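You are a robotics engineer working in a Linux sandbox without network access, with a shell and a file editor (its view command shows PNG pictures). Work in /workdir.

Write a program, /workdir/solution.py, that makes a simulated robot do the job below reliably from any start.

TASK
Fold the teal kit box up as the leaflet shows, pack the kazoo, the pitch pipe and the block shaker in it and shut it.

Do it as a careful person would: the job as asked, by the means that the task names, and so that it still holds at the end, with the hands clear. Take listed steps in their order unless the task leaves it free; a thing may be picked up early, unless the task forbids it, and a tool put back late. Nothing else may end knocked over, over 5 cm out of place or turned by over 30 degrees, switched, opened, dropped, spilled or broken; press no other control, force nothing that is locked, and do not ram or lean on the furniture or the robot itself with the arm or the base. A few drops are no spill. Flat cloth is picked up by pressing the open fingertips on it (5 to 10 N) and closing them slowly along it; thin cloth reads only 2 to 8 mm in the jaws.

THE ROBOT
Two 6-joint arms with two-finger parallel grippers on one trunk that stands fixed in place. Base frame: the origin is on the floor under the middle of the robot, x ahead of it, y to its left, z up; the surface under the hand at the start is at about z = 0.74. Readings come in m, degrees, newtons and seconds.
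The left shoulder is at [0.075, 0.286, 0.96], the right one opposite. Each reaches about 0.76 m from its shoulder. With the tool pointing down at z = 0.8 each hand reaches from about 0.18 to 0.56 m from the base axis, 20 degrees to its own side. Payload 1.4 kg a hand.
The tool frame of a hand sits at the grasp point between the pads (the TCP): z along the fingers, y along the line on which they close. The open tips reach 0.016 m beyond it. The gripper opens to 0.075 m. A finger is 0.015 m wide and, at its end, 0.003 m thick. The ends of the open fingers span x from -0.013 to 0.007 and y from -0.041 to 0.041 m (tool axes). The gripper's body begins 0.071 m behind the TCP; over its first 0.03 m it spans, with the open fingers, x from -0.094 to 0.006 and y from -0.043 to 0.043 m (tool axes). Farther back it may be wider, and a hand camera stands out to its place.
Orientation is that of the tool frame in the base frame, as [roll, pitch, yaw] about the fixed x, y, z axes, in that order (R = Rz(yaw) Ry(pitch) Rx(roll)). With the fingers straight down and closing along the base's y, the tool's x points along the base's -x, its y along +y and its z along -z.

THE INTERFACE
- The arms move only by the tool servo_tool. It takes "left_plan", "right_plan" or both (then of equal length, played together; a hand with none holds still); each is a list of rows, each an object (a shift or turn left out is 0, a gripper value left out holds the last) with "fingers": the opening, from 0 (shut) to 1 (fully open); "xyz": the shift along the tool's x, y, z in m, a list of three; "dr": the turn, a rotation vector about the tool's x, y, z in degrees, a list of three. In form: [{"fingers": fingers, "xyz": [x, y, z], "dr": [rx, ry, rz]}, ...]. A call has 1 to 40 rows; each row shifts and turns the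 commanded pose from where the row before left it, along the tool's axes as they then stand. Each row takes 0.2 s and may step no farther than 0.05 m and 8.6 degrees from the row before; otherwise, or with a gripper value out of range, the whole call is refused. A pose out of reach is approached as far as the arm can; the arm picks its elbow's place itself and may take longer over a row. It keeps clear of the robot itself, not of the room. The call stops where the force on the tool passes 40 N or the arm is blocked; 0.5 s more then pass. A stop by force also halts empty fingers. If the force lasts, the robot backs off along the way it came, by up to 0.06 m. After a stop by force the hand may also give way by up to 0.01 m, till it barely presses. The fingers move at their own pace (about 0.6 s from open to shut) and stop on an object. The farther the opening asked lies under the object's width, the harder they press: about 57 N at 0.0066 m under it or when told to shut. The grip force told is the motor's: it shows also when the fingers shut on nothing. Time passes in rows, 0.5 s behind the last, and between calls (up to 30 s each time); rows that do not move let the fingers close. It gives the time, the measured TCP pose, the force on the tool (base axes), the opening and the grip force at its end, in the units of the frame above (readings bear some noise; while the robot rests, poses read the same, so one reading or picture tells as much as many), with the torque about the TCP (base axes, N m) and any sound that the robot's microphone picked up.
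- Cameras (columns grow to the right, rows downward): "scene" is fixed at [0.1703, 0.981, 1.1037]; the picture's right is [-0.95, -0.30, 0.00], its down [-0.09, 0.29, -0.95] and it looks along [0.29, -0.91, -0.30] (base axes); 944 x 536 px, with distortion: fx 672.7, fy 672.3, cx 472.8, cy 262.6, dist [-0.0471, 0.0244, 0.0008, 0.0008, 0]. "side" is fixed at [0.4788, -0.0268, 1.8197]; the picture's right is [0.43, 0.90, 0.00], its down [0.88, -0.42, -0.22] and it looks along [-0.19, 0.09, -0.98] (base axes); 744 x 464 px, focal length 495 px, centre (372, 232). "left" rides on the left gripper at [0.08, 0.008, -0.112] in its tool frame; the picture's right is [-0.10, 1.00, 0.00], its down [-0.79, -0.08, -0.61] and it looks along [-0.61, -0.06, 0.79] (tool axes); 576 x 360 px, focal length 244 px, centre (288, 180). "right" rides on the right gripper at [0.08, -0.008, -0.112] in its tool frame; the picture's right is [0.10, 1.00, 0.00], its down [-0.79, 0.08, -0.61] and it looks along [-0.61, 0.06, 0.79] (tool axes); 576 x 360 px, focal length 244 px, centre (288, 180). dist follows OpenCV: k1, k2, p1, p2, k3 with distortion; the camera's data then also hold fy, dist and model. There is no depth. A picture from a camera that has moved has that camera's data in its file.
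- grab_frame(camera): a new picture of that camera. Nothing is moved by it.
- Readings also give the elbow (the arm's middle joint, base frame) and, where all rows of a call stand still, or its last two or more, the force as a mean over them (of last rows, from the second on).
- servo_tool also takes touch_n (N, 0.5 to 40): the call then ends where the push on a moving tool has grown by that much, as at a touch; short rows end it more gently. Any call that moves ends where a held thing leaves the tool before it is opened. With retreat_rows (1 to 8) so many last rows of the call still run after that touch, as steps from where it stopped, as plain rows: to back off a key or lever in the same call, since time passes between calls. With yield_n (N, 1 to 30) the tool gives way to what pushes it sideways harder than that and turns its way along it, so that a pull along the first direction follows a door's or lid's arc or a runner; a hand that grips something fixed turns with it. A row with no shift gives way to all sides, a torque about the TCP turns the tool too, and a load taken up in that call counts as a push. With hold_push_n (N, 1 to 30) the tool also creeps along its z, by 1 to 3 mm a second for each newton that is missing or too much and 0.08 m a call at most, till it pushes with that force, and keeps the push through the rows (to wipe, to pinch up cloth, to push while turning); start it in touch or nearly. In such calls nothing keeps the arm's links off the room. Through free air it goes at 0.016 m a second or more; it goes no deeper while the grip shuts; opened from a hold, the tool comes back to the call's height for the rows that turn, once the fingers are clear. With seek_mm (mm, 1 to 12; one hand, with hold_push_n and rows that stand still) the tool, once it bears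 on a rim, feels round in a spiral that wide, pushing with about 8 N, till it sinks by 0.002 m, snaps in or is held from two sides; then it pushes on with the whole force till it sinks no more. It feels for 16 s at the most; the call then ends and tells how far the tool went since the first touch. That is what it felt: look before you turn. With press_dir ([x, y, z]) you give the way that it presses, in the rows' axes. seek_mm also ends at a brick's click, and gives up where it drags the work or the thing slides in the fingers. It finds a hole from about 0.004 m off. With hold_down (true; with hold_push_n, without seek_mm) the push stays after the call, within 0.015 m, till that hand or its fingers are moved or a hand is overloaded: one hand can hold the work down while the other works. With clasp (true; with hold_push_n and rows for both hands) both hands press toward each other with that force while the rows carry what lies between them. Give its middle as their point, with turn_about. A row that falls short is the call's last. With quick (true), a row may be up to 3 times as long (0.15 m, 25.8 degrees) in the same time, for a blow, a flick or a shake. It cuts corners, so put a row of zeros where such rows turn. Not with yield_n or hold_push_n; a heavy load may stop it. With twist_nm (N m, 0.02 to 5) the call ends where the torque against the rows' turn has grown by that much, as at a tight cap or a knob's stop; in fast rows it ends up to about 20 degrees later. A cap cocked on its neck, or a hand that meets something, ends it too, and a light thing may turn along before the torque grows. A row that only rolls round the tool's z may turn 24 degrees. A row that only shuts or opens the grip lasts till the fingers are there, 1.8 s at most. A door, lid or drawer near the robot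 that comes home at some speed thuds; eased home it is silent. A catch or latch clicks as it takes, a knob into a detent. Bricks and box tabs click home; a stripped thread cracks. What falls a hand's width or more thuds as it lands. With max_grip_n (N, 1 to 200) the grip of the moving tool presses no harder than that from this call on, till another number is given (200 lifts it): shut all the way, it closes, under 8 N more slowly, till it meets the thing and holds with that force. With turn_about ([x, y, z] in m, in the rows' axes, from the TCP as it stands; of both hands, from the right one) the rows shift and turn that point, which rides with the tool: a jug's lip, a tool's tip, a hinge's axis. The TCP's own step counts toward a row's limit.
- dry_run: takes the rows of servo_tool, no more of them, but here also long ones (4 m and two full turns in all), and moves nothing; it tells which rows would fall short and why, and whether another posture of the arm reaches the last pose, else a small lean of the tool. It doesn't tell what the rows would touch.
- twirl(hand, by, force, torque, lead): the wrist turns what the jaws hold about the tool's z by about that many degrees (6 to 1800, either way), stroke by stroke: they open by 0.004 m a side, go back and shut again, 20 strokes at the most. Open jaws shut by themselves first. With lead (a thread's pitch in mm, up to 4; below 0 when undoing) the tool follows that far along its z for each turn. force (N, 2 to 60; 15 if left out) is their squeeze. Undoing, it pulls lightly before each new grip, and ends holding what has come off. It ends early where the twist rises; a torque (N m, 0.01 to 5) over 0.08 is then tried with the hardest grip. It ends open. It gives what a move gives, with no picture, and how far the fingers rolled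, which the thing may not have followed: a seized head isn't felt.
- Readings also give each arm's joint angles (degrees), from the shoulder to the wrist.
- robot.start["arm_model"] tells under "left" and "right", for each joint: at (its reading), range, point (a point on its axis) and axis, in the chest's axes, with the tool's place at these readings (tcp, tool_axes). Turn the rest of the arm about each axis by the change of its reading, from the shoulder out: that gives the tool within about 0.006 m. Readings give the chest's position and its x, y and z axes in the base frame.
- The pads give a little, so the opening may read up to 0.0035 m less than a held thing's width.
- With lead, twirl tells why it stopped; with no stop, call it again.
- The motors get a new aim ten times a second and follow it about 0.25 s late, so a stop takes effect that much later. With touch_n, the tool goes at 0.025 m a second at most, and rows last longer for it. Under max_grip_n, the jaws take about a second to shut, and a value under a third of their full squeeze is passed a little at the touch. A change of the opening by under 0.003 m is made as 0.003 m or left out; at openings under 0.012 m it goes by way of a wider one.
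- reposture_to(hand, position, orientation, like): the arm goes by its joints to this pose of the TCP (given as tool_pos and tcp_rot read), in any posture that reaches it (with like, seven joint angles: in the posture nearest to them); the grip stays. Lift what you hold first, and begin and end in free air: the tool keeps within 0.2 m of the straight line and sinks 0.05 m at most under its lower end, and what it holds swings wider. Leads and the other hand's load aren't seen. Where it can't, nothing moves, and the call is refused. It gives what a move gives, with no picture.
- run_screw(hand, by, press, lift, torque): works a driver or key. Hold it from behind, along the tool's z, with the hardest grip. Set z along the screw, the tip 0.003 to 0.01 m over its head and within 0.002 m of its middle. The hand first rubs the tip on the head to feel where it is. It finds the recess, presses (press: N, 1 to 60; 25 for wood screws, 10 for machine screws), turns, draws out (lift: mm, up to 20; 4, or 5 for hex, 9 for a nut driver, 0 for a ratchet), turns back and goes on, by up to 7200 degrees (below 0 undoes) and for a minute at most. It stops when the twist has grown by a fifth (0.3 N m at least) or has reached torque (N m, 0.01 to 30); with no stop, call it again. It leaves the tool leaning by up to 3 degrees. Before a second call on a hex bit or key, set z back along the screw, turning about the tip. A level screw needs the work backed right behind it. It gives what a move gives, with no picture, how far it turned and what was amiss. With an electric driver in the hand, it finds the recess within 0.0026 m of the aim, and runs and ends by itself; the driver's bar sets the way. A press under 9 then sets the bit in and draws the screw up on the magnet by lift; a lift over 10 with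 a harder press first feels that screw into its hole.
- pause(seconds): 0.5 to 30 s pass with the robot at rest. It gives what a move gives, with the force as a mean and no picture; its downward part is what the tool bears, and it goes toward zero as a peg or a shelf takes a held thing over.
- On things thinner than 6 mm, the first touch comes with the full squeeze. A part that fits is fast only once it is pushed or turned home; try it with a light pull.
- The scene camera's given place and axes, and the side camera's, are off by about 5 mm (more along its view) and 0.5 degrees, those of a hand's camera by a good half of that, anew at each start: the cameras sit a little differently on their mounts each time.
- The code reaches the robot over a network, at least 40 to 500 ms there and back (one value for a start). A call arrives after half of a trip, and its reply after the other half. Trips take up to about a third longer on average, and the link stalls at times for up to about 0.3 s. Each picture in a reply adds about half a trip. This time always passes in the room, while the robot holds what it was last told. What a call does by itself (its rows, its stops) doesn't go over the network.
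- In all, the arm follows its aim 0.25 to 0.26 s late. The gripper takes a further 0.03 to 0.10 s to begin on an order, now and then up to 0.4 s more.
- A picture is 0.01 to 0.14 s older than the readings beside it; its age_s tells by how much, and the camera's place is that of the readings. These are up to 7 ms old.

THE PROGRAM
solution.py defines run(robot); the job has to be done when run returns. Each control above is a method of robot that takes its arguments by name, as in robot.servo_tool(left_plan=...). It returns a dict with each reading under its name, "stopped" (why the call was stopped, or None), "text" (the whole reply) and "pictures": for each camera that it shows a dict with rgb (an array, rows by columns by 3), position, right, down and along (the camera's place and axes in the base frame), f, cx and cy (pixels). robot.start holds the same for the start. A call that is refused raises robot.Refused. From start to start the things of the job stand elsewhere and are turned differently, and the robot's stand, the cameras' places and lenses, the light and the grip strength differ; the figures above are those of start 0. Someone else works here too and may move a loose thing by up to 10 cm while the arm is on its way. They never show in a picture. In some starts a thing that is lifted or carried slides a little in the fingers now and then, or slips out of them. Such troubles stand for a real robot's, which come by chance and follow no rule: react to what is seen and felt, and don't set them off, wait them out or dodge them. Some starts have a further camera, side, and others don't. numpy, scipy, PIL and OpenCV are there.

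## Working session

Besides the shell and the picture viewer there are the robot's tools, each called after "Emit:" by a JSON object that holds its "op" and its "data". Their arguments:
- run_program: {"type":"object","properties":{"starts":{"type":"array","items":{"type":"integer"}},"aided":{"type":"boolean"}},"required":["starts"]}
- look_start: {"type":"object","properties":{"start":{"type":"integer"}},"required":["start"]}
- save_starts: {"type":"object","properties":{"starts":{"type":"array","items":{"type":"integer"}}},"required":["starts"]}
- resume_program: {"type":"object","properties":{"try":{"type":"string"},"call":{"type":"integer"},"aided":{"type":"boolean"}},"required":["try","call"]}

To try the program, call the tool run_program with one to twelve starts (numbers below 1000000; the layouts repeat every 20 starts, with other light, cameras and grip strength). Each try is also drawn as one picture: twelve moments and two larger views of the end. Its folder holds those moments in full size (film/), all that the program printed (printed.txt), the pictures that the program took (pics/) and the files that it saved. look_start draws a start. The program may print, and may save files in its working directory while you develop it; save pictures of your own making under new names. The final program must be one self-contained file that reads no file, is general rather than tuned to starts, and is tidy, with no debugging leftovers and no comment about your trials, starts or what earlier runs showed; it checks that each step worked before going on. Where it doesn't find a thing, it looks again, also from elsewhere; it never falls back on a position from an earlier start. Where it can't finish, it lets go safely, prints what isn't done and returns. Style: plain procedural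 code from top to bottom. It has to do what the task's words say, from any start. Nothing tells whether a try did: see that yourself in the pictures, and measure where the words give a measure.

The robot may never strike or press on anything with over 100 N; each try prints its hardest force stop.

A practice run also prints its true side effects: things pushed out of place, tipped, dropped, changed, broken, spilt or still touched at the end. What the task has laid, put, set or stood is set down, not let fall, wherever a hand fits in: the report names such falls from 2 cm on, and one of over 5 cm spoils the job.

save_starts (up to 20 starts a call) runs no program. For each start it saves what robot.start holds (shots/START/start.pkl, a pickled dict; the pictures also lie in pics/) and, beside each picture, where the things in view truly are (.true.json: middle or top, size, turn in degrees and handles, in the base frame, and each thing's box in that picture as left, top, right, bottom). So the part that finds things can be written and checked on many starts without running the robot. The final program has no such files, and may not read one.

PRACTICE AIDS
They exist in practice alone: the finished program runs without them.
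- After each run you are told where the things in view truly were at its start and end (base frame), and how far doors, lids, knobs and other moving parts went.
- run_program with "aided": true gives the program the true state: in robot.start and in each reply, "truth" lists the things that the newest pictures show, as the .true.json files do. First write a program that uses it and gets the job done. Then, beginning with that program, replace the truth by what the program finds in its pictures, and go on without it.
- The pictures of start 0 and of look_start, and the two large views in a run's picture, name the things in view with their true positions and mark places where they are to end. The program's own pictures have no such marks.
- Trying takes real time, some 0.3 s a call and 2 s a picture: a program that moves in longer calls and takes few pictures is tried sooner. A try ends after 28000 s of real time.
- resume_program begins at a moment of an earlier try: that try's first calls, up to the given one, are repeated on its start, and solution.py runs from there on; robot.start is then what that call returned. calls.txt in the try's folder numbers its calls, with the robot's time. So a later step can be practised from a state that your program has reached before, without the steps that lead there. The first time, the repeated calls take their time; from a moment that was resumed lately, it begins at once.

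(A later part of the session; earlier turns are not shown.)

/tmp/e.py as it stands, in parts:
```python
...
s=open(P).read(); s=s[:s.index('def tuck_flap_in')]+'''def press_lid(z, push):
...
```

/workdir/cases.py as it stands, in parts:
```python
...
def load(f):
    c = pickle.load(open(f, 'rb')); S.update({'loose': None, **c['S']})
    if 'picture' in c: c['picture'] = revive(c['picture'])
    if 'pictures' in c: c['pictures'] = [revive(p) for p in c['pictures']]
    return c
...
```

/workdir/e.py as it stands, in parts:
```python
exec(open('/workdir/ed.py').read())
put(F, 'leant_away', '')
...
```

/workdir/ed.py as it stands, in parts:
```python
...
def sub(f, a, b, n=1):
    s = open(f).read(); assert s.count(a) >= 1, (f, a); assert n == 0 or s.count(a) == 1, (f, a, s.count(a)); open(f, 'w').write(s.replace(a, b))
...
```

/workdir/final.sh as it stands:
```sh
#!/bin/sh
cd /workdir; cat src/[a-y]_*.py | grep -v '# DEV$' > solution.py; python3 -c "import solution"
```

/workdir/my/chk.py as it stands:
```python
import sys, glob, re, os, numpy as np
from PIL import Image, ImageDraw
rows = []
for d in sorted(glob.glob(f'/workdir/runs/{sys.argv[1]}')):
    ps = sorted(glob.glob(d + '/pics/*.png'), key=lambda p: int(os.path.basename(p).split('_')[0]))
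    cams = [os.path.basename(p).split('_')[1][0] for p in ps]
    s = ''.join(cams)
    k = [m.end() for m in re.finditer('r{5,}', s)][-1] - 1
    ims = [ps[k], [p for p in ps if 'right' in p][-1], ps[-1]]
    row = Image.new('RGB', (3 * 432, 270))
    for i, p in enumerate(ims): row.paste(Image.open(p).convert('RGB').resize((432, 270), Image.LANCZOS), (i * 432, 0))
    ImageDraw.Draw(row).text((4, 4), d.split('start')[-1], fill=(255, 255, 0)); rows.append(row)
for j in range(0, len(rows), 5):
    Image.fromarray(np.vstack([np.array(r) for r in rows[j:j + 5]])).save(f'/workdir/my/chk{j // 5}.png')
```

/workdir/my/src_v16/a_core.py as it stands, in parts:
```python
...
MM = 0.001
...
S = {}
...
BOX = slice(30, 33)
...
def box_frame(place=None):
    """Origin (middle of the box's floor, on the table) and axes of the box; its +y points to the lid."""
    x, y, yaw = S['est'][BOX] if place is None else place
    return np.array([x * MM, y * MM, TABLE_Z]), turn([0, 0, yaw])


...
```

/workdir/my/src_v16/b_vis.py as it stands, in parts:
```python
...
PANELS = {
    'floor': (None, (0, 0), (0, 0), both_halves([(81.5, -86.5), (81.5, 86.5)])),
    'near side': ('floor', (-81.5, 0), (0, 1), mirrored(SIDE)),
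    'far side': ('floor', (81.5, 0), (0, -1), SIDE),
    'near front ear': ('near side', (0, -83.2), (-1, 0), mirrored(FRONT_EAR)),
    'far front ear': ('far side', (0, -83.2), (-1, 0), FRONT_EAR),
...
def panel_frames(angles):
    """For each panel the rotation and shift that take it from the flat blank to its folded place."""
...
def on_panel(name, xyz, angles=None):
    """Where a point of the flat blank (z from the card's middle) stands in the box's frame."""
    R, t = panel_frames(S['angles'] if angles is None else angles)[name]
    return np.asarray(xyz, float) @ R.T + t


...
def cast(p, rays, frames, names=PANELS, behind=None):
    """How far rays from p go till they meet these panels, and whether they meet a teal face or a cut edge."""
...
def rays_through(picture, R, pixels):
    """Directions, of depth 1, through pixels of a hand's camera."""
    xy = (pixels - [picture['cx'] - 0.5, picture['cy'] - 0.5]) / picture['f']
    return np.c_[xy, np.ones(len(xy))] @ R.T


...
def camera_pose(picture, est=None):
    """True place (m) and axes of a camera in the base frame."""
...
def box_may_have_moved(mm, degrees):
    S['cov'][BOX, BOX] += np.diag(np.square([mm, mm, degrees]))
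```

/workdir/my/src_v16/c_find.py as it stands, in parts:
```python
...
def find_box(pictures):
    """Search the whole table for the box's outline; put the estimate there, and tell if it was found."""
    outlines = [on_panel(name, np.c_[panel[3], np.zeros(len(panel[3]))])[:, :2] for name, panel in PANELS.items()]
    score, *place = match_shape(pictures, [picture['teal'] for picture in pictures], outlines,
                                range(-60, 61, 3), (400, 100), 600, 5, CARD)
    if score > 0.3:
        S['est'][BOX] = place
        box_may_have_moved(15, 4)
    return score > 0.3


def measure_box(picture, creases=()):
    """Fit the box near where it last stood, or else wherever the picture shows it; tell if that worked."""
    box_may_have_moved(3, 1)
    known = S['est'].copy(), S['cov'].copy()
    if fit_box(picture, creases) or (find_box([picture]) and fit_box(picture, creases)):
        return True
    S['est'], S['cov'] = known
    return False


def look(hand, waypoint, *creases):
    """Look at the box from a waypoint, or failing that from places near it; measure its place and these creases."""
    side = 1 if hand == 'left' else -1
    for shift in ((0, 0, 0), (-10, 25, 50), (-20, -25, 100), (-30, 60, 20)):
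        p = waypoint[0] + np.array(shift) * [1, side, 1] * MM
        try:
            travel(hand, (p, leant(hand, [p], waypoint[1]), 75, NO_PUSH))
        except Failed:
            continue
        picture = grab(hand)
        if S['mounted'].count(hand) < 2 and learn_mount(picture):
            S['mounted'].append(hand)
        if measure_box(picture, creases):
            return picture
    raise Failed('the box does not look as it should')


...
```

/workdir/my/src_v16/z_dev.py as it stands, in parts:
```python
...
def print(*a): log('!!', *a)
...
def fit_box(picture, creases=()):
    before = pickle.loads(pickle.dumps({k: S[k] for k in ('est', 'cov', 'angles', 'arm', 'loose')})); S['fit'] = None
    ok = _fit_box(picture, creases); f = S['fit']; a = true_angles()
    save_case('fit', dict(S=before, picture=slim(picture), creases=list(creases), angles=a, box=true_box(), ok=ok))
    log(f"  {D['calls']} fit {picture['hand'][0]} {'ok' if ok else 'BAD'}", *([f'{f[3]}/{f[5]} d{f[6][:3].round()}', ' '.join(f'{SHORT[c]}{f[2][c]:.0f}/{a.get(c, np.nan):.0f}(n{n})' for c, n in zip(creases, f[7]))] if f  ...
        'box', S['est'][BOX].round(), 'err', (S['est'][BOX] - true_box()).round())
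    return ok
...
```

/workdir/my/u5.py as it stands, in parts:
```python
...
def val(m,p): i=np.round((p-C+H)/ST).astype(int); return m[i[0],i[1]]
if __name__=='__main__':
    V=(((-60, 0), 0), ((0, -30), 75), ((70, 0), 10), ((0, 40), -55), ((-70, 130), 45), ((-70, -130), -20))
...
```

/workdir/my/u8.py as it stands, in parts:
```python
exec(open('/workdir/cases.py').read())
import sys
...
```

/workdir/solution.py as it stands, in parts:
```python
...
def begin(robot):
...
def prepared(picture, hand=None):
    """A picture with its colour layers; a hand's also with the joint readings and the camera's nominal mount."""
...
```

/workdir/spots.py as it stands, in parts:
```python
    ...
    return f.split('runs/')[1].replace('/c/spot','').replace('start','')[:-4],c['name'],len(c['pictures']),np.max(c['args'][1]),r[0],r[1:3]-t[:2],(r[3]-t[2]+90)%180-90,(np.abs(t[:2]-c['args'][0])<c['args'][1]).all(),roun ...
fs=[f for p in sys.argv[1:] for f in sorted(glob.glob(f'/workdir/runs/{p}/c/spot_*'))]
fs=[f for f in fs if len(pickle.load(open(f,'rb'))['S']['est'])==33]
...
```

```bash
cd /workdir && cat cases.py; cat build.sh; grep -h -A1 "BAD" runs/10[4-9]_*/log.txt runs/115_*/log.txt | cut -c1-150 | head -70; grep -n "== 10" -A45 runs/109_start101/log.txt | grep "fit\|==" | cut -c1-140
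```

```text
import pickle, glob, numpy as np
exec(''.join(open(f).read() for f in sorted(glob.glob('/workdir/src/[a-y]*.py'))))
from PIL import Image
np.set_printoptions(precision=2, suppress=True, linewidth=200)
def revive(p):
    p = dict(p); p['rgb'] = cv2.imdecode(p.pop('png'), 1); hand = p['hand']
    q = prepared(p); q['hand'] = hand
    if hand: q['usable'] = beside_gripper(q, q['gap']); q['teal'] = q['teal'] * q['usable']
    return q
def load(f):
    c = pickle.load(open(f, 'rb')); S.update({'loose': None, **c['S']})
    if 'picture' in c: c['picture'] = revive(c['picture'])
    if 'pictures' in c: c['pictures'] = [revive(p) for p in c['pictures']]
    return c
def overlay(c, p, R, ang, s=1.0, col=(255, 0, 0)):
    im = cv2.resize(c['rgb'], None, fx=s, fy=s, interpolation=cv2.INTER_CUBIC)
    for n, (A, t) in panel_frames(ang).items():
        o = np.array(PANELS[n][3]) @ A[:, :2].T + t + np.sign((p - t) @ A[:, 2]) * CARD / 2 * A[:, 2]
        cv2.polylines(im, [np.clip(((project(c, p, R, o) + .5) * s - .5) * 8, -1e5, 1e5).astype(np.int32)], True, col, 1, cv2.LINE_AA, 3)
    return im
def sheet(ims, cols=3, out='/workdir/my/m.png'):
    ims = list(ims) + [ims[0] * 0] * (-len(ims) % cols)
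    Image.fromarray(np.vstack([np.hstack(ims[i:i + cols]) for i in range(0, len(ims), cols)])).save(out)
#!/bin/sh
# usage: build.sh < experiment ; dev build
cd /workdir; cat src/[a-y]_*.py src/z_dev.py - > solution.py; python3 -c "import solution"
  561 fit r BAD 33/95 d[ 2. -2.  0.]  box [375.  48.  -4.] err [ 1.  1. -1.]
  561 fit r BAD box [630. 255. -45.] err [256. 208. -42.]
  570 fit r ok 87/107 d[ 1. -1. -1.]  box [373.  49.  -3.] err [-1.  2. -0.]
--
  636 fit r BAD 35/78 d[ 3. -2.  0.]  box [373.  45.  -5.] err [ 2. -1. -1.]
  645 fit r ok 82/126 d[ 1. -2.  0.]  box [371.  47.  -5.] err [ 0.  1. -1.]
--
  561 fit r BAD 32/74 d[ 2. -3. -0.]  box [377.  44.  -4.] err [ 0.  1. -1.]
  571 fit r ok 77/127 d[ 1. -1. -0.]  box [376.  45.  -4.] err [-1.  2. -1.]
--
  614 fit r BAD 21/77 d[ 3. -0. -0.]  box [376.  46.  -3.] err [ 2.  1. -0.]
  624 fit r ok 93/124 d[ 1. -1. -0.]  box [374.  47.  -3.] err [ 0.  2. -0.]
--
  636 fit r BAD 31/88 d[ 2.  0. -0.]  box [374.  47.  -3.] err [ 0.  2. -0.]
  647 fit r ok 95/121 d[-1.  0. -0.]  box [375.  47.  -3.] err [ 1.  2. -0.]
--
  569 fit l BAD 115/180 d[ 8. -2.  1.] BW38/38(n24) LF119/50(n3) box [376.  44.  -5.] err [-0.  1. -1.]
  569 fit l ok 139/183 d[19. -7.  1.] BW39/38(n50) LF119/50(n34) box [375.  47.  -3.] err [-1.  4.  1.]
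--
  652 fit r BAD 32/74 d[ 1. -2.  0.]  box [377.  46.  -4.] err [ 1.  3. -0.]
  661 fit r ok 84/132 d[ 1. -1. -0.]  box [376.  47.  -4.] err [ 0.  4. -0.]
--
  295 fit l BAD 62/160 d[-3. -7.  0.] IW60/29(n28) box [367. 105.  -3.] err [  1. -26.  -1.]
  298 fit l ok 166/220 d[ -3. -22.  -0.] IW18/29(n44) box [369. 128.  -2.] err [ 3. -3.  0.]
--
  435 fit l BAD 86/123 d[ 1. -2. -0.] fW91/94(n1) box [351.  53.  -1.] err [-1.  0. -0.]
  435 fit l BAD 84/139 d[-3.  2. -0.] fW92/94(n1) box [355.  55.   0.] err [3. 2. 1.]
  437 fit l BAD 86/121 d[-0. -2.  0.] fW93/94(n0) box [351.  53.  -1.] err [-1.  0. -0.]
  437 fit l BAD 85/120 d[-5.  1.  0.] fW93/94(n0) box [355.  55.   0.] err [3. 2. 1.]
  439 fit l ok 104/171 d[-1. -1.  0.] fW94/94(n2) box [351.  54.  -2.] err [-1.  1. -1.]
--
  614 fit r BAD 35/74 d[ 3. -2.  0.]  box [374.  45.  -4.] err [ 0. -1. -1.]
  624 fit r ok 68/109 d[ 1. -1. -1.]  box [373.  46.  -3.] err [-1.  0. -0.]
--
  654 fit r BAD 78/214 d[ 6. -4.  0.]  box [373.  45.  -2.] err [-1. -1.  1.]
  657 fit r ok 115/227 d[ 6. -3. -0.]  box [376.  45.  -4.] err [ 2. -1. -1.]
--
  453 fit l BAD 88/146 d[ 1. -1. -0.] fW92/93(n0) box [343.  41.  -1.] err [-2.  0. -0.]
  453 fit l BAD 84/147 d[-3. -1. -0.] fW92/93(n0) box [345.  40.   0.] err [ 0. -1.  1.]
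  455 fit l ok 100/118 d[ 1. -3. -0.] fW93/93(n0) box [344.  44.  -1.] err [-1.  3.  0.]
--
  713 fit r BAD 34/73 d[ 2. -3.  0.]  box [378.  49.  -3.] err [ 1.  0. -1.]
  713 fit r BAD 47/192 d[ 1.  0. -0.]  box [885. 175. -30.] err [508. 126. -28.]
  723 fit r ok 100/132 d[ 1. -1.  0.]  box [376.  51.  -3.] err [-1.  2. -1.]
--
  501 fit l BAD 96/195 d[ 5. -3. -0.] BW54/38(n7) LF12/52(n0) box [374.  46.  -4.] err [ 2.  1. -0.]
  501 fit l BAD 100/207 d[ 16. -10.  -0.] BW56/38(n16) LF12/52(n0) box [390.  40.  -3.] err [18. -5.  1.]
  503 fit l ok 178/270 d[6. 0. 1.] BW39/38(n67) LF33/52(n28) box [375.  48.  -3.] err [3. 3. 1.]
--
  539 fit r BAD 37/77 d[ 3. -1. -0.]  box [374.  46.  -4.] err [2. 1. 0.]
  549 fit r ok 66/111 d[ 1. -1. -1.]  box [373.  47.  -3.] err [1. 2. 1.]
--
  618 fit r BAD 33/76 d[ 3. -1. -0.]  box [376.  47.  -5.] err [ 2.  1. -1.]
  627 fit r ok 67/128 d[ 2. -1.  0.]  box [374.  48.  -5.] err [ 0.  2. -1.]
--
  647 fit r BAD 39/80 d[ 3. -1.  0.]  box [380.  46.  -4.] err [ 1.  3. -0.]
  656 fit r ok 105/130 d[ 1. -1.  0.]  box [379.  47.  -4.] err [ 0.  4. -0.]
--
  658 fit r BAD 38/76 d[ 1. -2.  1.]  box [378.  46.  -6.] err [ 2.  2. -1.]
  668 fit r ok 101/109 d[ 2. -2.  0.]  box [376.  47.  -6.] err [ 0.  3. -1.]
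--
  765 fit l BAD 17/104 d[-1. -4.  0.]  box [380.  58.  -5.] err [ 3.  7. -1.]
  767 fit l BAD 37/147 d[3. 6. 0.]  box [380.  58.  -5.] err [ 3.  7. -1.]
  767 fit l BAD box [455. -45.  21.] err [ 78. -96.  25.]
  769 fit l ok 56/105 d[2. 7. 0.]  box [378.  52.  -5.] err [ 1.  1. -1.]
--
  523 fit r BAD 30/75 d[ 1. -2. -0.]  box [378.  45.  -2.] err [ 0. -1. -0.]
  533 fit r ok 74/123 d[ 1. -2. -0.]  box [377.  47.  -2.] err [-1.  1. -0.]
--
  726 fit r BAD 39/73 d[ 2. -1.  0.]  box [373.  50.  -4.] err [1. 2. 0.]
103:[568 1567s real 1738] == 10 raise_back_wall | nS89 BW38 nBE86 fS90 FW89 fBE89 IW98 nFE90 WT82 fFE90 fW89 nW93 LF52 | box [377.  49.  -1.
105-  572 fit r ok 118/128 d[ 2. -2.  1.]  box [376.  50.  -1.] err [-1.  1. -0.]
109-  631 fit r ok 92/103 d[-2. -2.  0.]  box [376.  52.  -1.] err [-1.  3. -0.]
110-  642 fit r ok 129/133 d[-1.  3.  0.]  box [378.  49.  -2.] err [ 1.  0. -1.]
115-  708 fit r ok 75/93 d[-1. -3.  0.]  box [376.  52.  -1.] err [-1.  3. -0.]
116-  716 fit r ok 114/129 d[1. 1. 0.]  box [376.  51.  -1.] err [-1.  2. -0.]
120-  729 fit r ok 70/92 d[ 0. -0.  0.]  box [376.  51.  -2.] err [-1.  2. -1.]
121-  738 fit r ok 120/132 d[-1.  2. -0.]  box [377.  50.  -2.] err [ 0.  1. -1.]
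125-[738 1841s real 1946] == 11 pack | nS89 BW38 nBE86 fS90 FW89 fBE89 IW98 nFE90 WT82 fFE90 fW89 nW93 LF52 | box [377.  49.  -1.]
127-  742 fit l ok 104/195 d[1. 2. 0.]  box [377.  50.  -1.] err [ 0.  1. -0.]
128-  745 fit r ok 147/162 d[ 3. -5.  0.]  box [376.  53.  -1.] err [-1.  4. -0.]
129-  776 fit r ok 129/137 d[-0. -3.  0.]  box [376.  57.  -1.] err [-1.  4. -0.]
130-  779 fit l ok 224/231 d[-1.  7.  0.] L91/92(n72) box [375.  51.  -2.] err [-2. -2. -1.]
132-  789 fit r ok 139/146 d[-3. -4.  0.]  box [378.  55.  -2.] err [ 1.  2. -1.]
133-  792 fit l ok 219/225 d[3. 5. 0.] L90/92(n73) box [375.  51.  -2.] err [-2. -2. -1.]
135-[793 2036s real 2142] == 12 shut | nS89 BW87 nBE89 fS90 FW89 fBE89 IW97 nFE90 WT82 fFE90 L92 fW89 nW92 LF87 | box [377.  53.  -1.]
```

```bash
cd /workdir && cat > mb.py <<'E'
exec(open('/workdir/cases.py').read())
import sys, time
from multiprocessing import Pool
cv2.setNumThreads(1)
def seek_box(picture):
    rows, columns = 8 * np.array(np.nonzero(picture['teal'][::8, ::8]))
    p, R = camera_pose(picture)
    rays, evidence, frames = rays_through(picture, R, np.c_[columns, rows]), picture['teal'][rows, columns], panel_frames(S['angles'])
    def cover(place):
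        origin, axes = box_frame(place)
        return evidence @ cast((p - origin) @ axes / MM, rays @ axes, frames)[1]
    for step, n in ((24, 5), (8, 2)):
        shifts = product(range(-n, n + 1), range(-n, n + 1), (-1, -0.5, 0, 0.5, 1))
        S['est'][BOX] = max((S['est'][BOX] + step * np.array(shift) for shift in shifts), key=cover)
    box_may_have_moved(15, 4)
    S['cover'] = cover(S['est'][BOX]) / np.maximum(evidence, 0).sum()
    return True
def one(a):
    k, f = a
    rng = np.random.default_rng(k); out = []
    th = rng.uniform(0, 6.3); d = np.r_[rng.uniform(40, 100) * np.array([np.cos(th), np.sin(th)]), rng.normal() * 10] * float(sys.argv[1])
    for how in (lambda p: find_box([p]), seek_box):
        c = load(f); S['est'][BOX] += d; S['cover'] = 0
        t = time.time()
        first = fit_box(c['picture'], c['creases'])
        rough = None
        ok = first or (how(c['picture']) and (rough := (S['est'][BOX] - c['box']).round().astype(int).tolist()) is not None and fit_box(c['picture'], c['creases']))
        out.append((int(first), int(ok), rough, (S['est'][BOX] - c['box']).round().astype(int).tolist(), round(float(S['cover']), 2), round(time.time() - t, 1)))
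    return f.split('runs/')[1].replace('/c/fit', '').replace('start', '').rsplit('_', 1)[0], int(c['ok']), out
if __name__ == '__main__':
    fs = [f for p in sys.argv[2:] for f in sorted(glob.glob(f'/workdir/runs/{p}'))]
    if float(sys.argv[1]) == 0: fs = [f for f in fs if (lambda c: not c['ok'] and np.abs(c['S']['est'][BOX] - c['box'])[:2].max() < 60 and c['S']['cov'][30, 30] < 225)(pickle.load(open(f, 'rb')))]
    tot = np.zeros((2, 3), int)
    for name, was, out in Pool(2).map(one, list(enumerate(fs))):
        cls = [0 if not o[1] else 1 if np.abs(o[3][:2]).max() < 12 else 2 for o in out]
        for i, k in enumerate(cls): tot[i, k] += 1
        if cls[1] != 1 or 2 in cls: print(name, was, cls, out[1])
    print('old/new: none, good, wrong', tot.tolist())
E
time python3 mb.py 0 '10[4-9]_*/c/fit_*' '115_*/c/fit*' | cut -c1-140; time python3 mb.py 1 '109_start101/c/fit_*' '109_start110/c/fit_*' | cut -c1-140
```

```text
104_60_561 0 [0, 0] (0, 0, [-7, 129, 3], [-7, 129, 3], 0.45, 2.1)
104_63_636 0 [0, 0] (0, 0, [10, 111, 3], [10, 111, 3], 0.43, 2.0)
104_67_561 0 [0, 0] (0, 0, [32, 137, -17], [32, 137, -17], 0.45, 2.2)
104_69_614 0 [0, 0] (0, 0, [18, 137, 4], [18, 137, 4], 0.25, 2.2)
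104_69_636 0 [0, 0] (0, 0, [-8, 18, 4], [-8, 18, 4], 0.11, 2.1)
104_71_652 0 [0, 0] (0, 0, [9, 139, -8], [9, 139, -8], 0.25, 2.1)
104_77_435 0 [0, 0] (0, 0, [-1, 0, 0], [-1, 0, 0], 0.77, 2.4)
104_77_437 0 [0, 0] (0, 0, [-1, 0, 0], [-1, 0, 0], 0.74, 2.4)
104_77_614 0 [0, 0] (0, 0, [48, 127, -13], [48, 127, -13], 0.26, 2.1)
108_81_453 0 [0, 0] (0, 0, [-10, -8, 0], [-10, -8, 0], 0.83, 2.4)
108_81_713 0 [0, 0] (0, 0, [25, 136, -5], [25, 136, -5], 0.14, 2.1)
108_82_501 0 [0, 0] (0, 0, [-6, -7, -4], [-6, -7, -4], 0.51, 5.3)
108_82_539 0 [0, 0] (0, 0, [-30, 121, 20], [-30, 121, 20], 0.4, 2.1)
108_83_618 0 [0, 0] (0, 0, [-14, 137, 31], [-14, 137, 31], 0.43, 2.1)
108_85_647 0 [0, 0] (0, 0, [-15, 131, 20], [-15, 131, 20], 0.52, 2.1)
108_86_658 0 [0, 0] (0, 0, [42, 130, -5], [42, 130, -5], 0.42, 2.1)
108_86_765 0 [0, 0] (0, 0, [35, -129, 19], [35, -129, 19], 0.73, 2.1)
108_86_767 0 [0, 0] (0, 0, [91, -105, 31], [91, -105, 31], 0.36, 2.2)
108_87_523 0 [0, 0] (0, 0, [-32, 127, 16], [-32, 127, 16], 0.48, 2.2)
108_90_726 0 [0, 0] (0, 0, [25, 130, -4], [25, 130, -4], 0.49, 2.0)
108_98_372 0 [0, 0] (0, 0, [0, 1, 0], [0, 1, 0], 0.7, 2.5)
108_98_542 0 [0, 0] (0, 0, [34, 129, -24], [34, 129, -24], 0.28, 2.2)
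109_107_541 0 [0, 0] (0, 0, [9, 137, -8], [9, 137, -8], 0.53, 2.1)
109_116_722 0 [0, 0] (0, 0, [39, 120, 20], [39, 120, 20], 0.27, 2.1)
115_74_015 0 [0, 2] (0, 1, [41, 56, 5], [31, 9, -1], 0.79, 2.1)
old/new: none, good, wrong [[27, 1, 0], [24, 3, 1]]
109_101_018 1 [2, 2] (1, 1, None, [22, 16, -1], 0.0, 0.1)
109_101_143 1 [0, 0] (0, 0, [-4, 1, -17], [-4, 1, -17], 0.87, 2.5)
109_101_301 1 [0, 0] (0, 0, [-4, 25, 3], [-4, 25, 3], 0.92, 2.3)
109_101_708 1 [0, 0] (0, 0, [5, 89, -2], [5, 89, -2], 0.14, 2.2)
109_110_015 1 [2, 2] (1, 1, None, [16, -30, 2], 0.0, 0.1)
109_110_170 1 [1, 0] (0, 0, [-18, -182, 2], [-18, -182, 2], 0.89, 2.8)
109_110_541 1 [1, 0] (0, 0, [4, 103, -6], [4, 103, -6], 0.81, 2.5)
109_110_670 1 [0, 0] (0, 0, [15, 133, -8], [15, 133, -8], 0.44, 2.2)
109_110_693 1 [0, 0] (0, 0, [-56, 175, 11], [-56, 175, 11], 0.18, 2.3)
old/new: none, good, wrong [[59, 79, 2], [7, 131, 2]]
real	0m49.303s
user	1m25.304s
sys	0m0.404s

real	3m40.424s
user	7m9.043s
sys	0m0.907s
```

```bash
cd /workdir && python3 - <<'E'
exec(open('/workdir/ed.py').read())
sub(C, '''def measure_box(picture, creases=()):
    """Fit the box near where it last stood, or else wherever the picture shows it; tell if that worked."""
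    box_may_have_moved(3, 1)
    known = S['est'].copy(), S['cov'].copy()
    if fit_box(picture, creases) or (find_box([picture]) and fit_box(picture, creases)):
''', '''def seek_box(picture):
    """Shift the estimate to where the box, folded as it is, best covers the teal in a hand's picture; tell if it does so well."""
    rows, columns = 8 * np.array(np.nonzero(picture['teal'][::8, ::8]))
    (p, R), frames = camera_pose(picture), panel_frames(S['angles'])
    rays, evidence = rays_through(picture, R, np.c_[columns, rows]), picture['teal'][rows, columns]

    def cover(place):
        origin, axes = box_frame(place)
        return evidence @ cast((p - origin) @ axes / MM, rays @ axes, frames)[1]

    for step, steps in ((24, range(-5, 6)), (8, range(-2, 3))):
        shifts = step * np.array(list(product(steps, steps, (-1, -0.5, 0, 0.5, 1))))
        S['est'][BOX] = max(S['est'][BOX] + shifts, key=cover)
    box_may_have_moved(15, 4)
    return cover(S['est'][BOX]) > 0.6 * evidence[evidence > 0].sum()


def measure_box(picture, creases=(), seek=False):
    """Fit the box near where it last stood or, with seek, wherever the picture shows it; tell if that worked."""
    box_may_have_moved(3, 1)
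    known = S['est'].copy(), S['cov'].copy()
    if fit_box(picture, creases) or (seek and seek_box(picture) and fit_box(picture, creases)):
''')
sub(C, "        if measure_box(picture, creases):", "        if measure_box(picture, creases, seek=any(shift)):")
sub(C, '''    """Search the whole table for the box's outline; put the estimate there, and tell if it was found."""
    outlines = [on_panel(name, np.c_[panel[3], np.zeros(len(panel[3]))])[:, :2] for name, panel in PANELS.items()]
''', '''    """Search the whole table for the flat blank's outline; put the estimate there, and tell if it was found."""
    outlines = [np.array(panel[3]) for panel in PANELS.values()]
''')
E
cat > mb.py <<'E'
exec(open('/workdir/cases.py').read())
import sys, time
from multiprocessing import Pool
cv2.setNumThreads(1)
def one(a):
    k, f = a
    rng = np.random.default_rng(k)
    th = rng.uniform(0, 6.3); d = np.r_[rng.uniform(40, 100) * np.array([np.cos(th), np.sin(th)]), rng.normal() * 10] * float(sys.argv[1])
    c = load(f); S['est'][BOX] += d
    ok = measure_box(c['picture'], c['creases'], c['picture']['gap'] > 70)
    return f.split('runs/')[1].replace('/c/fit', '').replace('start', '').rsplit('_', 1)[0], round(c['picture']['gap']), int(ok), (S['est'][BOX] - c['box']).round().astype(int).tolist()
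if __name__ == '__main__':
    fs = [f for p in sys.argv[2:] for f in sorted(glob.glob(f'/workdir/runs/{p}'))]
    tot = np.zeros(3, int)
    for name, gap, ok, err in Pool(2).map(one, list(enumerate(fs))):
        k = 0 if not ok else 1 if np.abs(err[:2]).max() < 12 else 2
        tot[k] += 1
        if k != 1: print(name, gap, k, err)
    print('none, good, wrong', tot.tolist())
E
time python3 mb.py 1 '109_start103/c/fit_*' '109_start116/c/fit_*' | cut -c1-140; sed -n 25,60p src/d_fold.py
```

```text
109_103_018 75 2 [31, 17, 0]
109_103_429 75 0 [83, -22, -1]
109_103_677 23 0 [-34, 88, -21]
109_103_720 53 0 [-62, 63, -6]
109_103_745 34 0 [-93, -36, -17]
109_103_753 75 0 [66, -22, -15]
109_103_795 75 0 [-91, 12, 7]
109_103_808 75 0 [-60, 58, 9]
109_116_018 75 2 [42, -39, 0]
109_116_020 75 2 [5, 37, 1]
109_116_319 75 0 [56, -18, 7]
109_116_346 75 0 [45, -69, -7]
109_116_446 75 2 [0, 40, 0]
109_116_510 75 0 [34, -31, -14]
109_116_648 24 0 [47, 22, 4]
109_116_722 53 0 [-41, 36, -4]
109_116_722 53 0 [457, 295, -50]
109_116_731 75 0 [-46, -61, -7]
109_116_743 34 0 [53, 71, -17]
109_116_753 74 0 [68, -7, -11]
109_116_794 75 0 [31, 32, 14]
109_116_797 75 0 [35, -41, -7]
109_116_807 75 0 [-80, -39, -14]
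109_116_810 75 0 [-64, 38, -4]
none, good, wrong [20, 116, 4]
             for hand, R in (('left', aim(0, (-12, 0))), ('right', aim(20, (25, 0))))}
    for hand in HANDS:
        travel(hand, (tip(hand, 0, 75), leans[hand], 0, NO_PUSH))
    move(step=20, **{hand: [(tip(hand, 0, 12), leans[hand], 0, NO_PUSH)] for hand in HANDS})
    move(step=3, **{hand: [(tip(hand, 0), leans[hand], 0, -push * UP) for push in (0, 1.5, 3, 3, 6)] for hand in HANDS})
    landed = {hand: (tip_pose(hand)[0] - tip(hand, 0)) * [1, 1, 0] for hand in HANDS}
    ways = {hand: unit(tip(hand, 1) - tip(hand, 0)) for hand in HANDS}
    move(step=5, rest=2, **{hand: [(tip(hand, share) + landed[hand], leans[hand], 0, 3 * ways[hand] - 6 * UP)
                                   for share in np.linspace(0, 1, 5)] for hand in HANDS})
    for _ in range(3):
        lags = {hand: (tip(hand, 1) + landed[hand] + 0.004 * ways[hand] - tip_pose(hand)[0]) * [1, 1, 0] for hand in HANDS}
        if max(lags[hand] @ ways[hand] for hand in HANDS) < 0.0025:
            break
        move(step=2, rest=1, **{hand: [(S['hand'][hand]['goal'][0] + np.clip(lags[hand], -0.008, 0.008), leans[hand], 0,
                                        S['hand'][hand]['push'])] for hand in HANDS})
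    ends = {hand: np.r_[tip_pose(hand)[0][:2], tip(hand, 1)[2]] for hand in HANDS}
    move(step=12, **{hand: [(ends[hand] + height * MM * UP, leans[hand], 0, -push * UP)
                            for height, push in ((0, 6), (0, 0), (75, 0))] for hand in HANDS})
    S['est'][BOX] = first + 0.95 * (goal - first)
    box_may_have_moved(5 + 0.1 * np.linalg.norm((goal - first)[:2]), 3)


def slide_box(goal, left, right):
    """Slide the box till it stands near goal (x, y, yaw), with the hands on the card's middle line at these y."""
    for slack in (1, 1, 1.3, 1.6, 2, 2):
        look_over_box()
        if (abs(goal - S['est'][BOX]) < slack * np.array([7, 18, 3.5])).all():
            return
        x = np.clip(330 - min(goal[0], S['est'][BOX][0]), -20, 45)
        slide_once(np.array(goal, float), {'left': (max(x, 10), left), 'right': (x, right)})
        park('right')
    raise Failed('the box does not slide to where it can be folded')


def pinch(name, inside, top):
    """One stroke that pins the card with one fingertip, so far inside a crease, and bends the flap towards top degrees.
real	2m39.992s
user	5m8.773s
sys	0m0.484s
```

```bash
cd /workdir && cp -r src my/src_v17 && ./final.sh && cp solution.py my/final_v17.py && md5sum solution.py && python3 - <<'E'
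import pickle, json, glob, numpy as np, solution as s
for n in (0, 5, 12, 16, 19):
    st = pickle.load(open(f'shots/{n}/start.pkl', 'rb'))
    class R: start = st
    s.begin(R)
    pics = [s.prepared(p, c if c in s.HANDS else None) for c, p in st['pictures'].items()]
    print(n, s.find_box(pics), s.S['est'][s.BOX])
E
python3 my/chk.py '116_start23[0-57-9]'
```

```text
c7d87d982cb2de9e9158b75a281b3e69  solution.py
0 True [440. 170.  -3.]
5 True [295. 210.  30.]
12 True [365. 215.  21.]
16 True [300. 135.   3.]
19 True [480. 110.  -3.]
```

View /workdir/my/chk0.png

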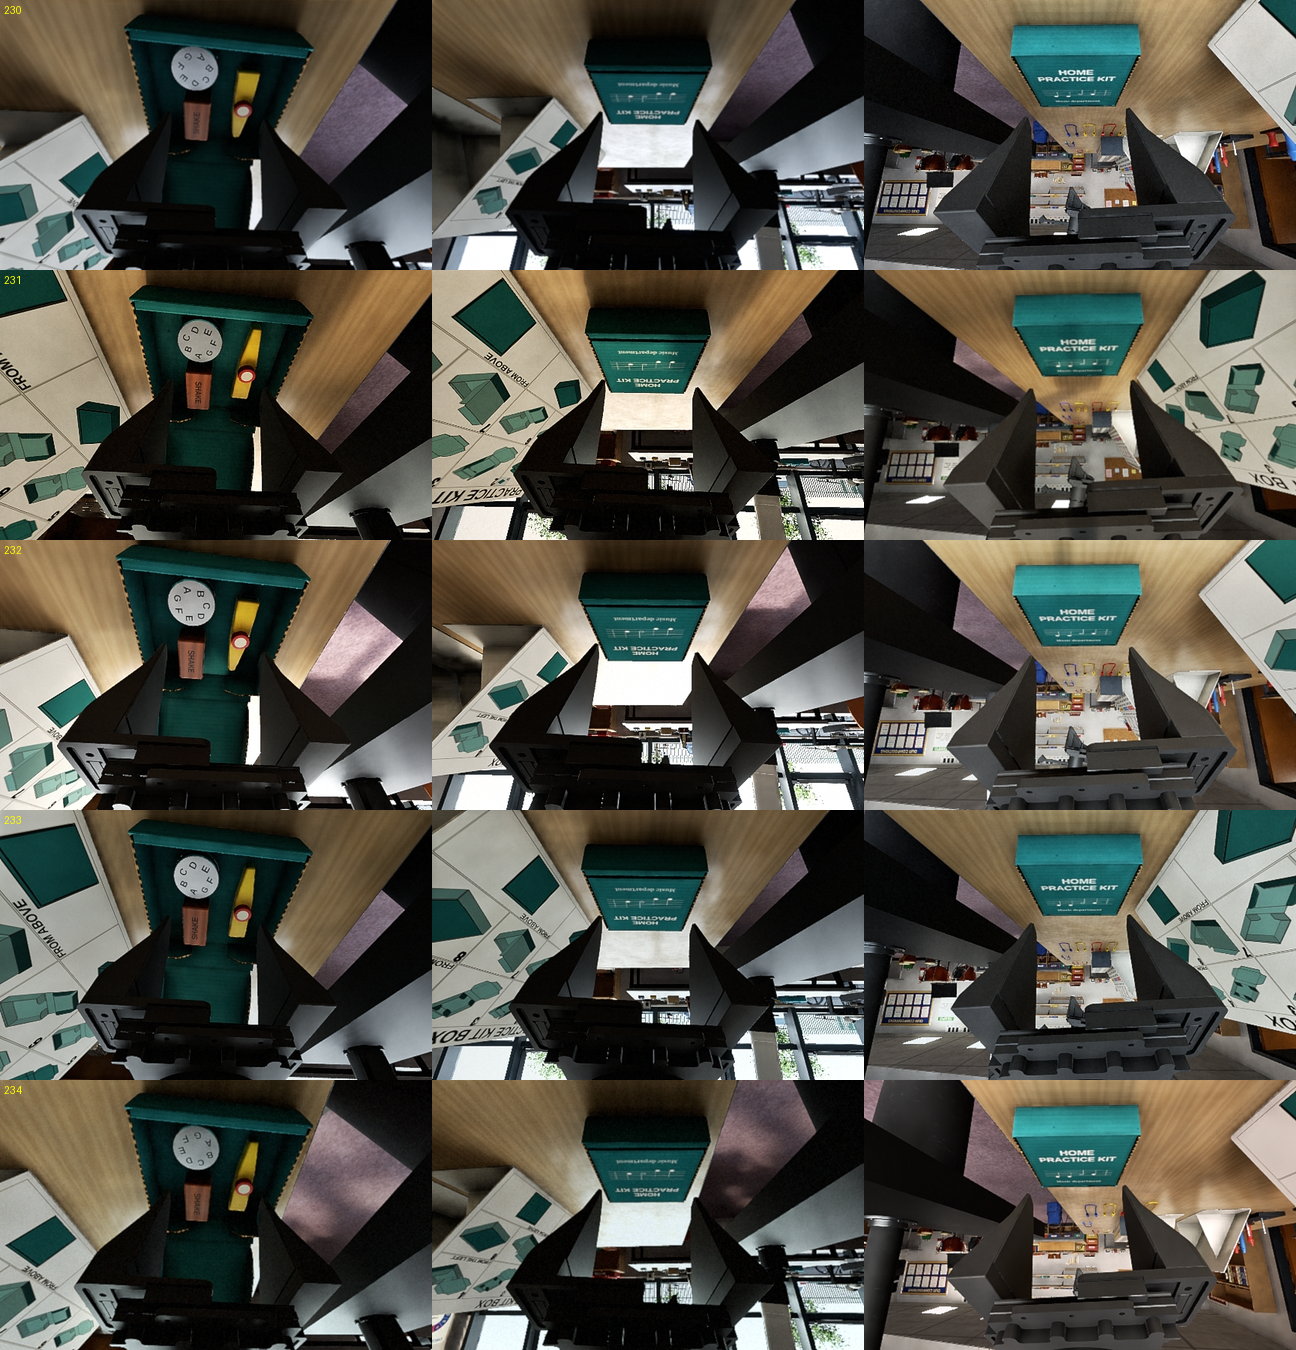

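View /workdir/my/chk1.png

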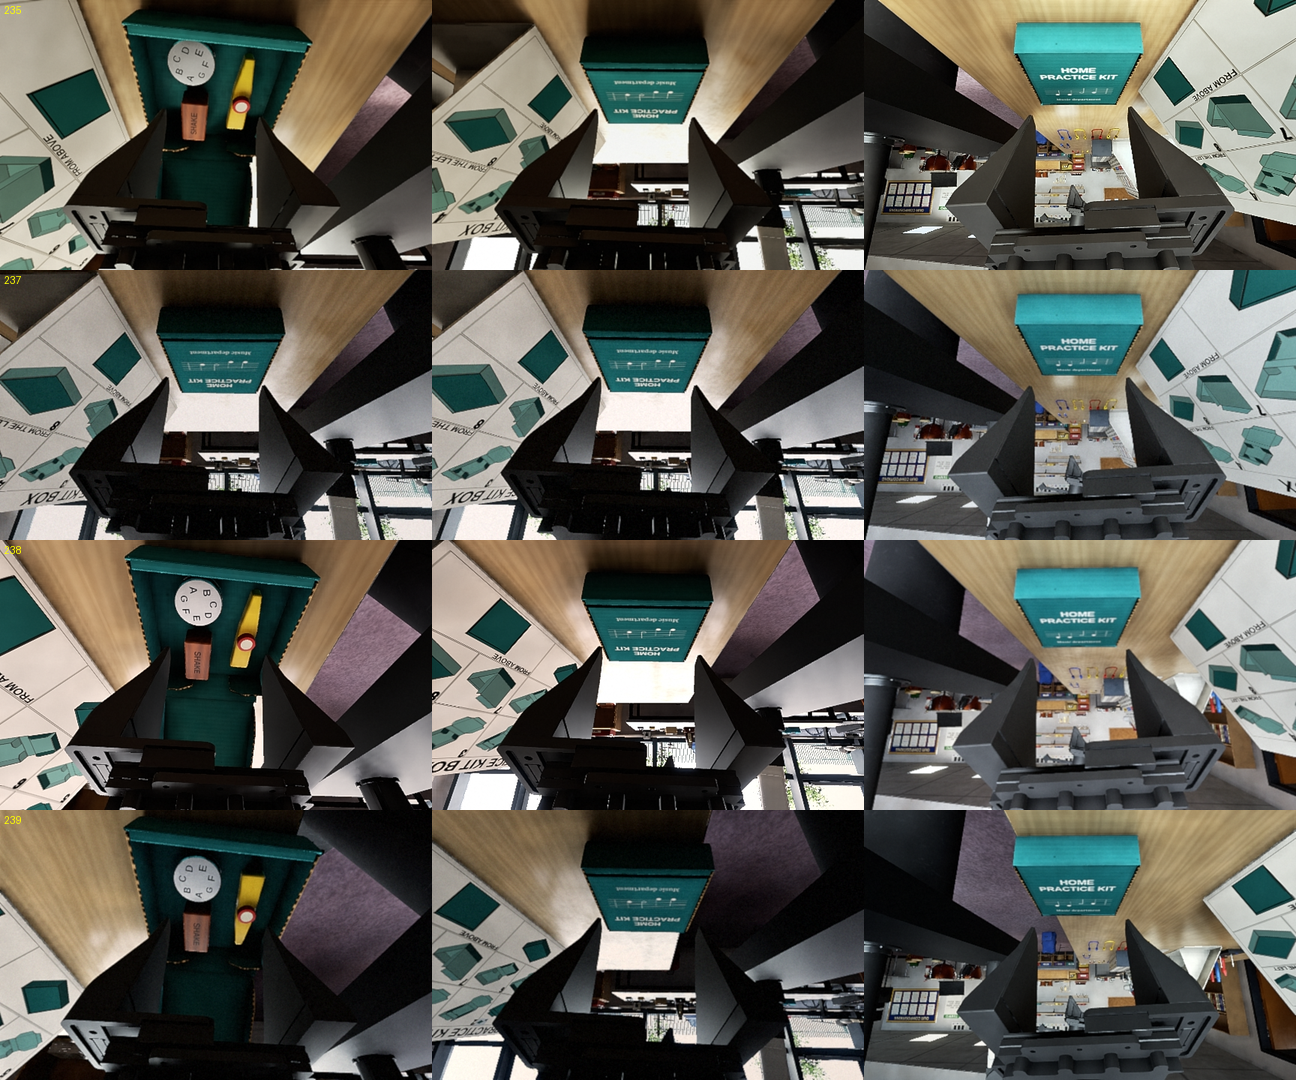

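Emit:
{"op": "run_program", "data": {"starts": [236,240,241,242,243,244,245,246,247,248,249]}}

```text
start 236: the program ran to its end; ended at 1851 s after 803 calls; force stops 0; side effects: none; picture: runs/117_start236/film.png
truly, at the start (base frame, m): teal kit box middle [0.302, 0.129, 0.741], turned 3.0 degrees; kazoo middle [0.296, -0.254, 0.753], turned 32.0 degrees; teal kit box inside top [0.302, 0.131, 0.743], turned 3.0 degrees; pitch pipe middle [0.2, -0.14, 0.749], turned -154.0 degrees; block shaker middle [0.425, -0.207, 0.755], turned 19.0 degrees; teal kit box inner wall middle [0.311, -0.031, 0.741], turned to 0.0 degrees (shut 90.0, open 0.0); teal kit box front wall middle [0.308, 0.02, 0.741], turned to -0.0 degrees (shut 90.0, open 0.0); teal kit box left front ear middle [0.204, 0.012, 0.741], turned to -0.0 degrees (shut 90.0, open 0.0); teal kit box wall top middle [0.309, -0.006, 0.741], turned to -0.0 degrees (shut 90.0, open 0.0); teal kit box left side middle [0.198, 0.123, 0.741], turned to 0.0 degrees (shut 90.0, open 0.0); teal kit box right front ear middle [0.412, 0.023, 0.741], turned to -0.0 degrees (shut 90.0, open 0.0); teal kit box right side middle [0.406, 0.135, 0.741], turned to 0.0 degrees (shut 90.0, open 0.0); teal kit box back wall middle [0.296, 0.238, 0.741], turned to -0.0 degrees (shut 90.0, open 0.0); teal kit box left back ear middle [0.192, 0.232, 0.741], turned to 0.0 degrees (shut 90.0, open 0.0); teal kit box right back ear middle [0.4, 0.243, 0.741], turned to 0.0 degrees (shut 90.0, open 0.0); leaflet middle [0.566, 0.144, 0.873], turned -85.0 degrees
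truly, at the end (base frame, m): teal kit box middle [0.363, 0.049, 0.741], turned -3.0 degrees; kazoo middle [0.325, 0.044, 0.756], turned 87.0 degrees; teal kit box inside top [0.364, 0.051, 0.743], turned -3.0 degrees; pitch pipe middle [0.388, 0.006, 0.752], turned -71.0 degrees; block shaker middle [0.388, 0.081, 0.758], turned 87.0 degrees; yellow patch lead middle [0.295, -0.507, 0.743]; red patch lead middle [0.375, -0.507, 0.743]; blue patch lead middle [0.215, -0.507, 0.743]; yellow patch lead middle [0.455, -0.507, 0.743]; yellow patch plug middle [0.315, -0.612, 0.747], turned 14.0 degrees; yellow patch plug middle [0.275, -0.612, 0.747], turned 171.0 degrees; red patch plug middle [0.355, -0.612, 0.747], turned 128.0 degrees; blue patch plug middle [0.235, -0.612, 0.747], turned 12.0 degrees; red patch plug middle [0.395, -0.612, 0.747], turned 130.0 degrees; blue patch plug middle [0.195, -0.612, 0.747], turned 111.0 degrees; yellow patch plug middle [0.435, -0.612, 0.747], turned 171.0 degrees
truly, parts that move: teal kit box inner wall turns from 90 (shut) to 0 (open) degrees: 0 at the start, 0 to 131.7 on the way, 99.3 at the end; teal kit box front wall turns from 90 (shut) to 0 (open) degrees: -0 at the start, -0.1 to 90.8 on the way, 89.5 at the end; teal kit box left front ear turns from 90 (shut) to 0 (open) degrees: -0 at the start, -0 to 146 on the way, 89.6 at the end; teal kit box wall top turns from 90 (shut) to 0 (open) degrees: -0 at the start, -1.6 to 80.1 on the way, 79.7 at the end; teal kit box left side turns from 90 (shut) to 0 (open) degrees: 0 at the start, 0 to 132.7 on the way, 89.1 at the end; teal kit box right front ear turns from 90 (shut) to 0 (open) degrees: -0 at the start, -0 to 143.9 on the way, 89.6 at the end; teal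 kit box right side turns from 90 (shut) to 0 (open) degrees: 0 at the start, 0 to 130.3 on the way, 89.5 at the end; teal kit box back wall turns from 90 (shut) to 0 (open) degrees: -0 at the start, -0.1 to 90.6 on the way, 87.2 at the end
The box is folded, packed and shut.

start 240: the program ran to its end; ended at 1779 s after 725 calls; force stops 0; side effects: none; picture: runs/117_start240/film.png
truly, at the start (base frame, m): teal kit box middle [0.45, 0.16, 0.741], turned -3.0 degrees; kazoo middle [0.48, -0.271, 0.753], turned -97.0 degrees; teal kit box inside top [0.45, 0.162, 0.743], turned -3.0 degrees; pitch pipe middle [0.27, -0.079, 0.749], turned 146.0 degrees; block shaker middle [0.498, -0.082, 0.755], turned 129.0 degrees; teal kit box left front ear middle [0.341, 0.053, 0.741], turned to -0.0 degrees (shut 90.0, open 0.0); teal kit box left side middle [0.346, 0.165, 0.741], turned to 0.0 degrees (shut 90.0, open 0.0); teal kit box front wall middle [0.445, 0.051, 0.741], turned to -0.0 degrees (shut 90.0, open 0.0); teal kit box wall top middle [0.444, 0.025, 0.741], turned to -0.0 degrees (shut 90.0, open 0.0); teal kit box inner wall middle [0.442, -0.001, 0.741], turned to 0.0 degrees (shut 90.0, open 0.0); teal kit box left back ear middle [0.351, 0.273, 0.741], turned to 0.0 degrees (shut 90.0, open 0.0); blue patch lead middle [0.316, -0.457, 0.743]; blue patch plug middle [0.295, -0.562, 0.747], turned 111.0 degrees; blue patch plug middle [0.335, -0.562, 0.747], turned 12.0 degrees; yellow patch plug middle [0.375, -0.562, 0.747], turned 171.0 degrees; yellow patch lead middle [0.395, -0.456, 0.743]
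truly, at the end (base frame, m): teal kit box middle [0.376, 0.048, 0.741], turned -2.0 degrees; kazoo middle [0.337, 0.06, 0.756], turned -93.0 degrees; teal kit box inside top [0.376, 0.049, 0.743], turned -2.0 degrees; pitch pipe middle [0.398, 0.005, 0.752], turned -173.0 degrees; block shaker middle [0.4, 0.079, 0.758], turned -92.0 degrees; blue patch lead middle [0.316, -0.457, 0.743]; yellow patch lead middle [0.395, -0.456, 0.743]; blue patch plug middle [0.335, -0.562, 0.747], turned 12.0 degrees; blue patch plug middle [0.295, -0.562, 0.747], turned 111.0 degrees; yellow patch plug middle [0.375, -0.562, 0.747], turned 171.0 degrees; red patch lead middle [0.475, -0.457, 0.743]; yellow patch plug middle [0.415, -0.562, 0.747], turned 14.0 degrees; red patch plug middle [0.455, -0.562, 0.747], turned 128.0 degrees; red patch plug middle [0.495, -0.562, 0.747], turned 130.0 degrees; yellow patch lead middle [0.555, -0.456, 0.743]; yellow patch plug middle [0.535, -0.562, 0.747], turned 171.0 degrees
truly, parts that move: teal kit box left front ear turns from 90 (shut) to 0 (open) degrees: -0 at the start, -0.6 to 145.1 on the way, 89.6 at the end; teal kit box left side turns from 90 (shut) to 0 (open) degrees: 0 at the start, 0 to 134.5 on the way, 89.1 at the end; teal kit box front wall turns from 90 (shut) to 0 (open) degrees: -0 at the start, -0.1 to 90.9 on the way, 89.5 at the end; teal kit box wall top turns from 90 (shut) to 0 (open) degrees: -0 at the start, -1.8 to 80 on the way, 79 at the end; teal kit box inner wall turns from 90 (shut) to 0 (open) degrees: 0 at the start, 0 to 125.1 on the way, 99.9 at the end; teal kit box left back ear turns from 90 (shut) to 0 (open) degrees: 0 at the start, -0.6 to 146.3 on the way, 89.3 at the end; teal kit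 box back wall turns from 90 (shut) to 0 (open) degrees: -0 at the start, -0.1 to 90.6 on the way, 87.1 at the end; teal kit box left lid wing turns from 90 (shut) to 0 (open) degrees: 0 at the start, 0 to 158.6 on the way, 94.1 at the end
The box is folded, packed and shut.

start 241: the program ran to its end; ended at 1948 s after 821 calls; force stops 0; side effects: none; picture: runs/117_start241/film.png
truly, at the start (base frame, m): teal kit box middle [0.292, -0.078, 0.741], turned 6.0 degrees; kazoo middle [0.223, -0.314, 0.753], turned -73.0 degrees; teal kit box inside top [0.291, -0.076, 0.743], turned 6.0 degrees; pitch pipe middle [0.32, -0.317, 0.749], turned 89.0 degrees; block shaker middle [0.429, -0.406, 0.755], turned 8.0 degrees; teal kit box back wall middle [0.28, 0.031, 0.741], turned to -0.0 degrees (shut 90.0, open 0.0); teal kit box left back ear middle [0.177, 0.02, 0.741], turned to 0.0 degrees (shut 90.0, open 0.0); teal kit box right back ear middle [0.384, 0.041, 0.741], turned to 0.0 degrees (shut 90.0, open 0.0); teal kit box left side middle [0.188, -0.088, 0.741], turned to 0.0 degrees (shut 90.0, open 0.0); teal kit box lid middle [0.269, 0.135, 0.741], turned to 0.0 degrees (shut 90.0, open 0.0); teal kit box right side middle [0.395, -0.067, 0.741], turned to 0.0 degrees (shut 90.0, open 0.0); teal kit box left lid wing middle [0.175, 0.128, 0.741], turned to 0.0 degrees (shut 90.0, open 0.0); teal kit box right lid wing middle [0.363, 0.147, 0.741], turned to 0.0 degrees (shut 90.0, open 0.0); teal kit box front wall middle [0.303, -0.186, 0.741], turned to -0.0 degrees (shut 90.0, open 0.0); teal kit box inner wall middle [0.308, -0.237, 0.741], turned to 0.0 degrees (shut 90.0, open 0.0); teal kit box left front ear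 middle [0.2, -0.2, 0.741], turned to -0.0 degrees (shut 90.0, open 0.0)
truly, at the end (base frame, m): teal kit box middle [0.375, 0.057, 0.741], turned -1.0 degrees; kazoo middle [0.334, 0.056, 0.756], turned 89.0 degrees; teal kit box inside top [0.375, 0.059, 0.743], turned -1.0 degrees; pitch pipe middle [0.399, 0.013, 0.752], turned 177.0 degrees; block shaker middle [0.399, 0.092, 0.758], turned 89.0 degrees; yellow patch lead middle [0.295, -0.607, 0.743]; red patch lead middle [0.375, -0.607, 0.743]; blue patch lead middle [0.215, -0.607, 0.743]; yellow patch lead middle [0.455, -0.607, 0.743]; teal kit box back wall middle [0.376, 0.145, 0.764], turned to 87.1 degrees (shut 90.0, open 0.0); yellow patch plug middle [0.315, -0.712, 0.747], turned 14.0 degrees; teal kit box right back ear middle [0.432, 0.14, 0.764], turned to 89.4 degrees (shut 90.0, open 0.0); red patch plug middle [0.355, -0.712, 0.747], turned 128.0 degrees; yellow patch plug middle [0.275, -0.712, 0.747], turned 171.0 degrees; red patch plug middle [0.395, -0.712, 0.747], turned 130.0 degrees; blue patch plug middle [0.235, -0.712, 0.747], turned 12.0 degrees
truly, parts that move: teal kit box back wall turns from 90 (shut) to 0 (open) degrees: -0 at the start, -0.1 to 90.7 on the way, 87.1 at the end; teal kit box left back ear turns from 90 (shut) to 0 (open) degrees: 0 at the start, -0.6 to 156.2 on the way, 89.3 at the end; teal kit box right back ear turns from 90 (shut) to 0 (open) degrees: 0 at the start, 0 to 150.5 on the way, 89.4 at the end; teal kit box left side turns from 90 (shut) to 0 (open) degrees: 0 at the start, 0 to 134.4 on the way, 89.1 at the end; teal kit box lid turns from 90 (shut) to 0 (open) degrees: 0 at the start, 0 to 92.3 on the way, 92.3 at the end; teal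 kit box right side turns from 90 (shut) to 0 (open) degrees: 0 at the start, 0 to 131.7 on the way, 89.6 at the end; teal kit box left lid wing turns from 90 (shut) to 0 (open) degrees: 0 at the start, 0 to 153.8 on the way, 90.9 at the end; teal kit box right lid wing turns from 90 (shut) to 0 (open) degrees: 0 at the start, 0 to 150.1 on the way, 88.1 at the end
The box is folded, packed and shut.

start 242: the program ran to its end; ended at 1805 s after 647 calls; force stops 0; side effects: none; picture: runs/117_start242/film.png
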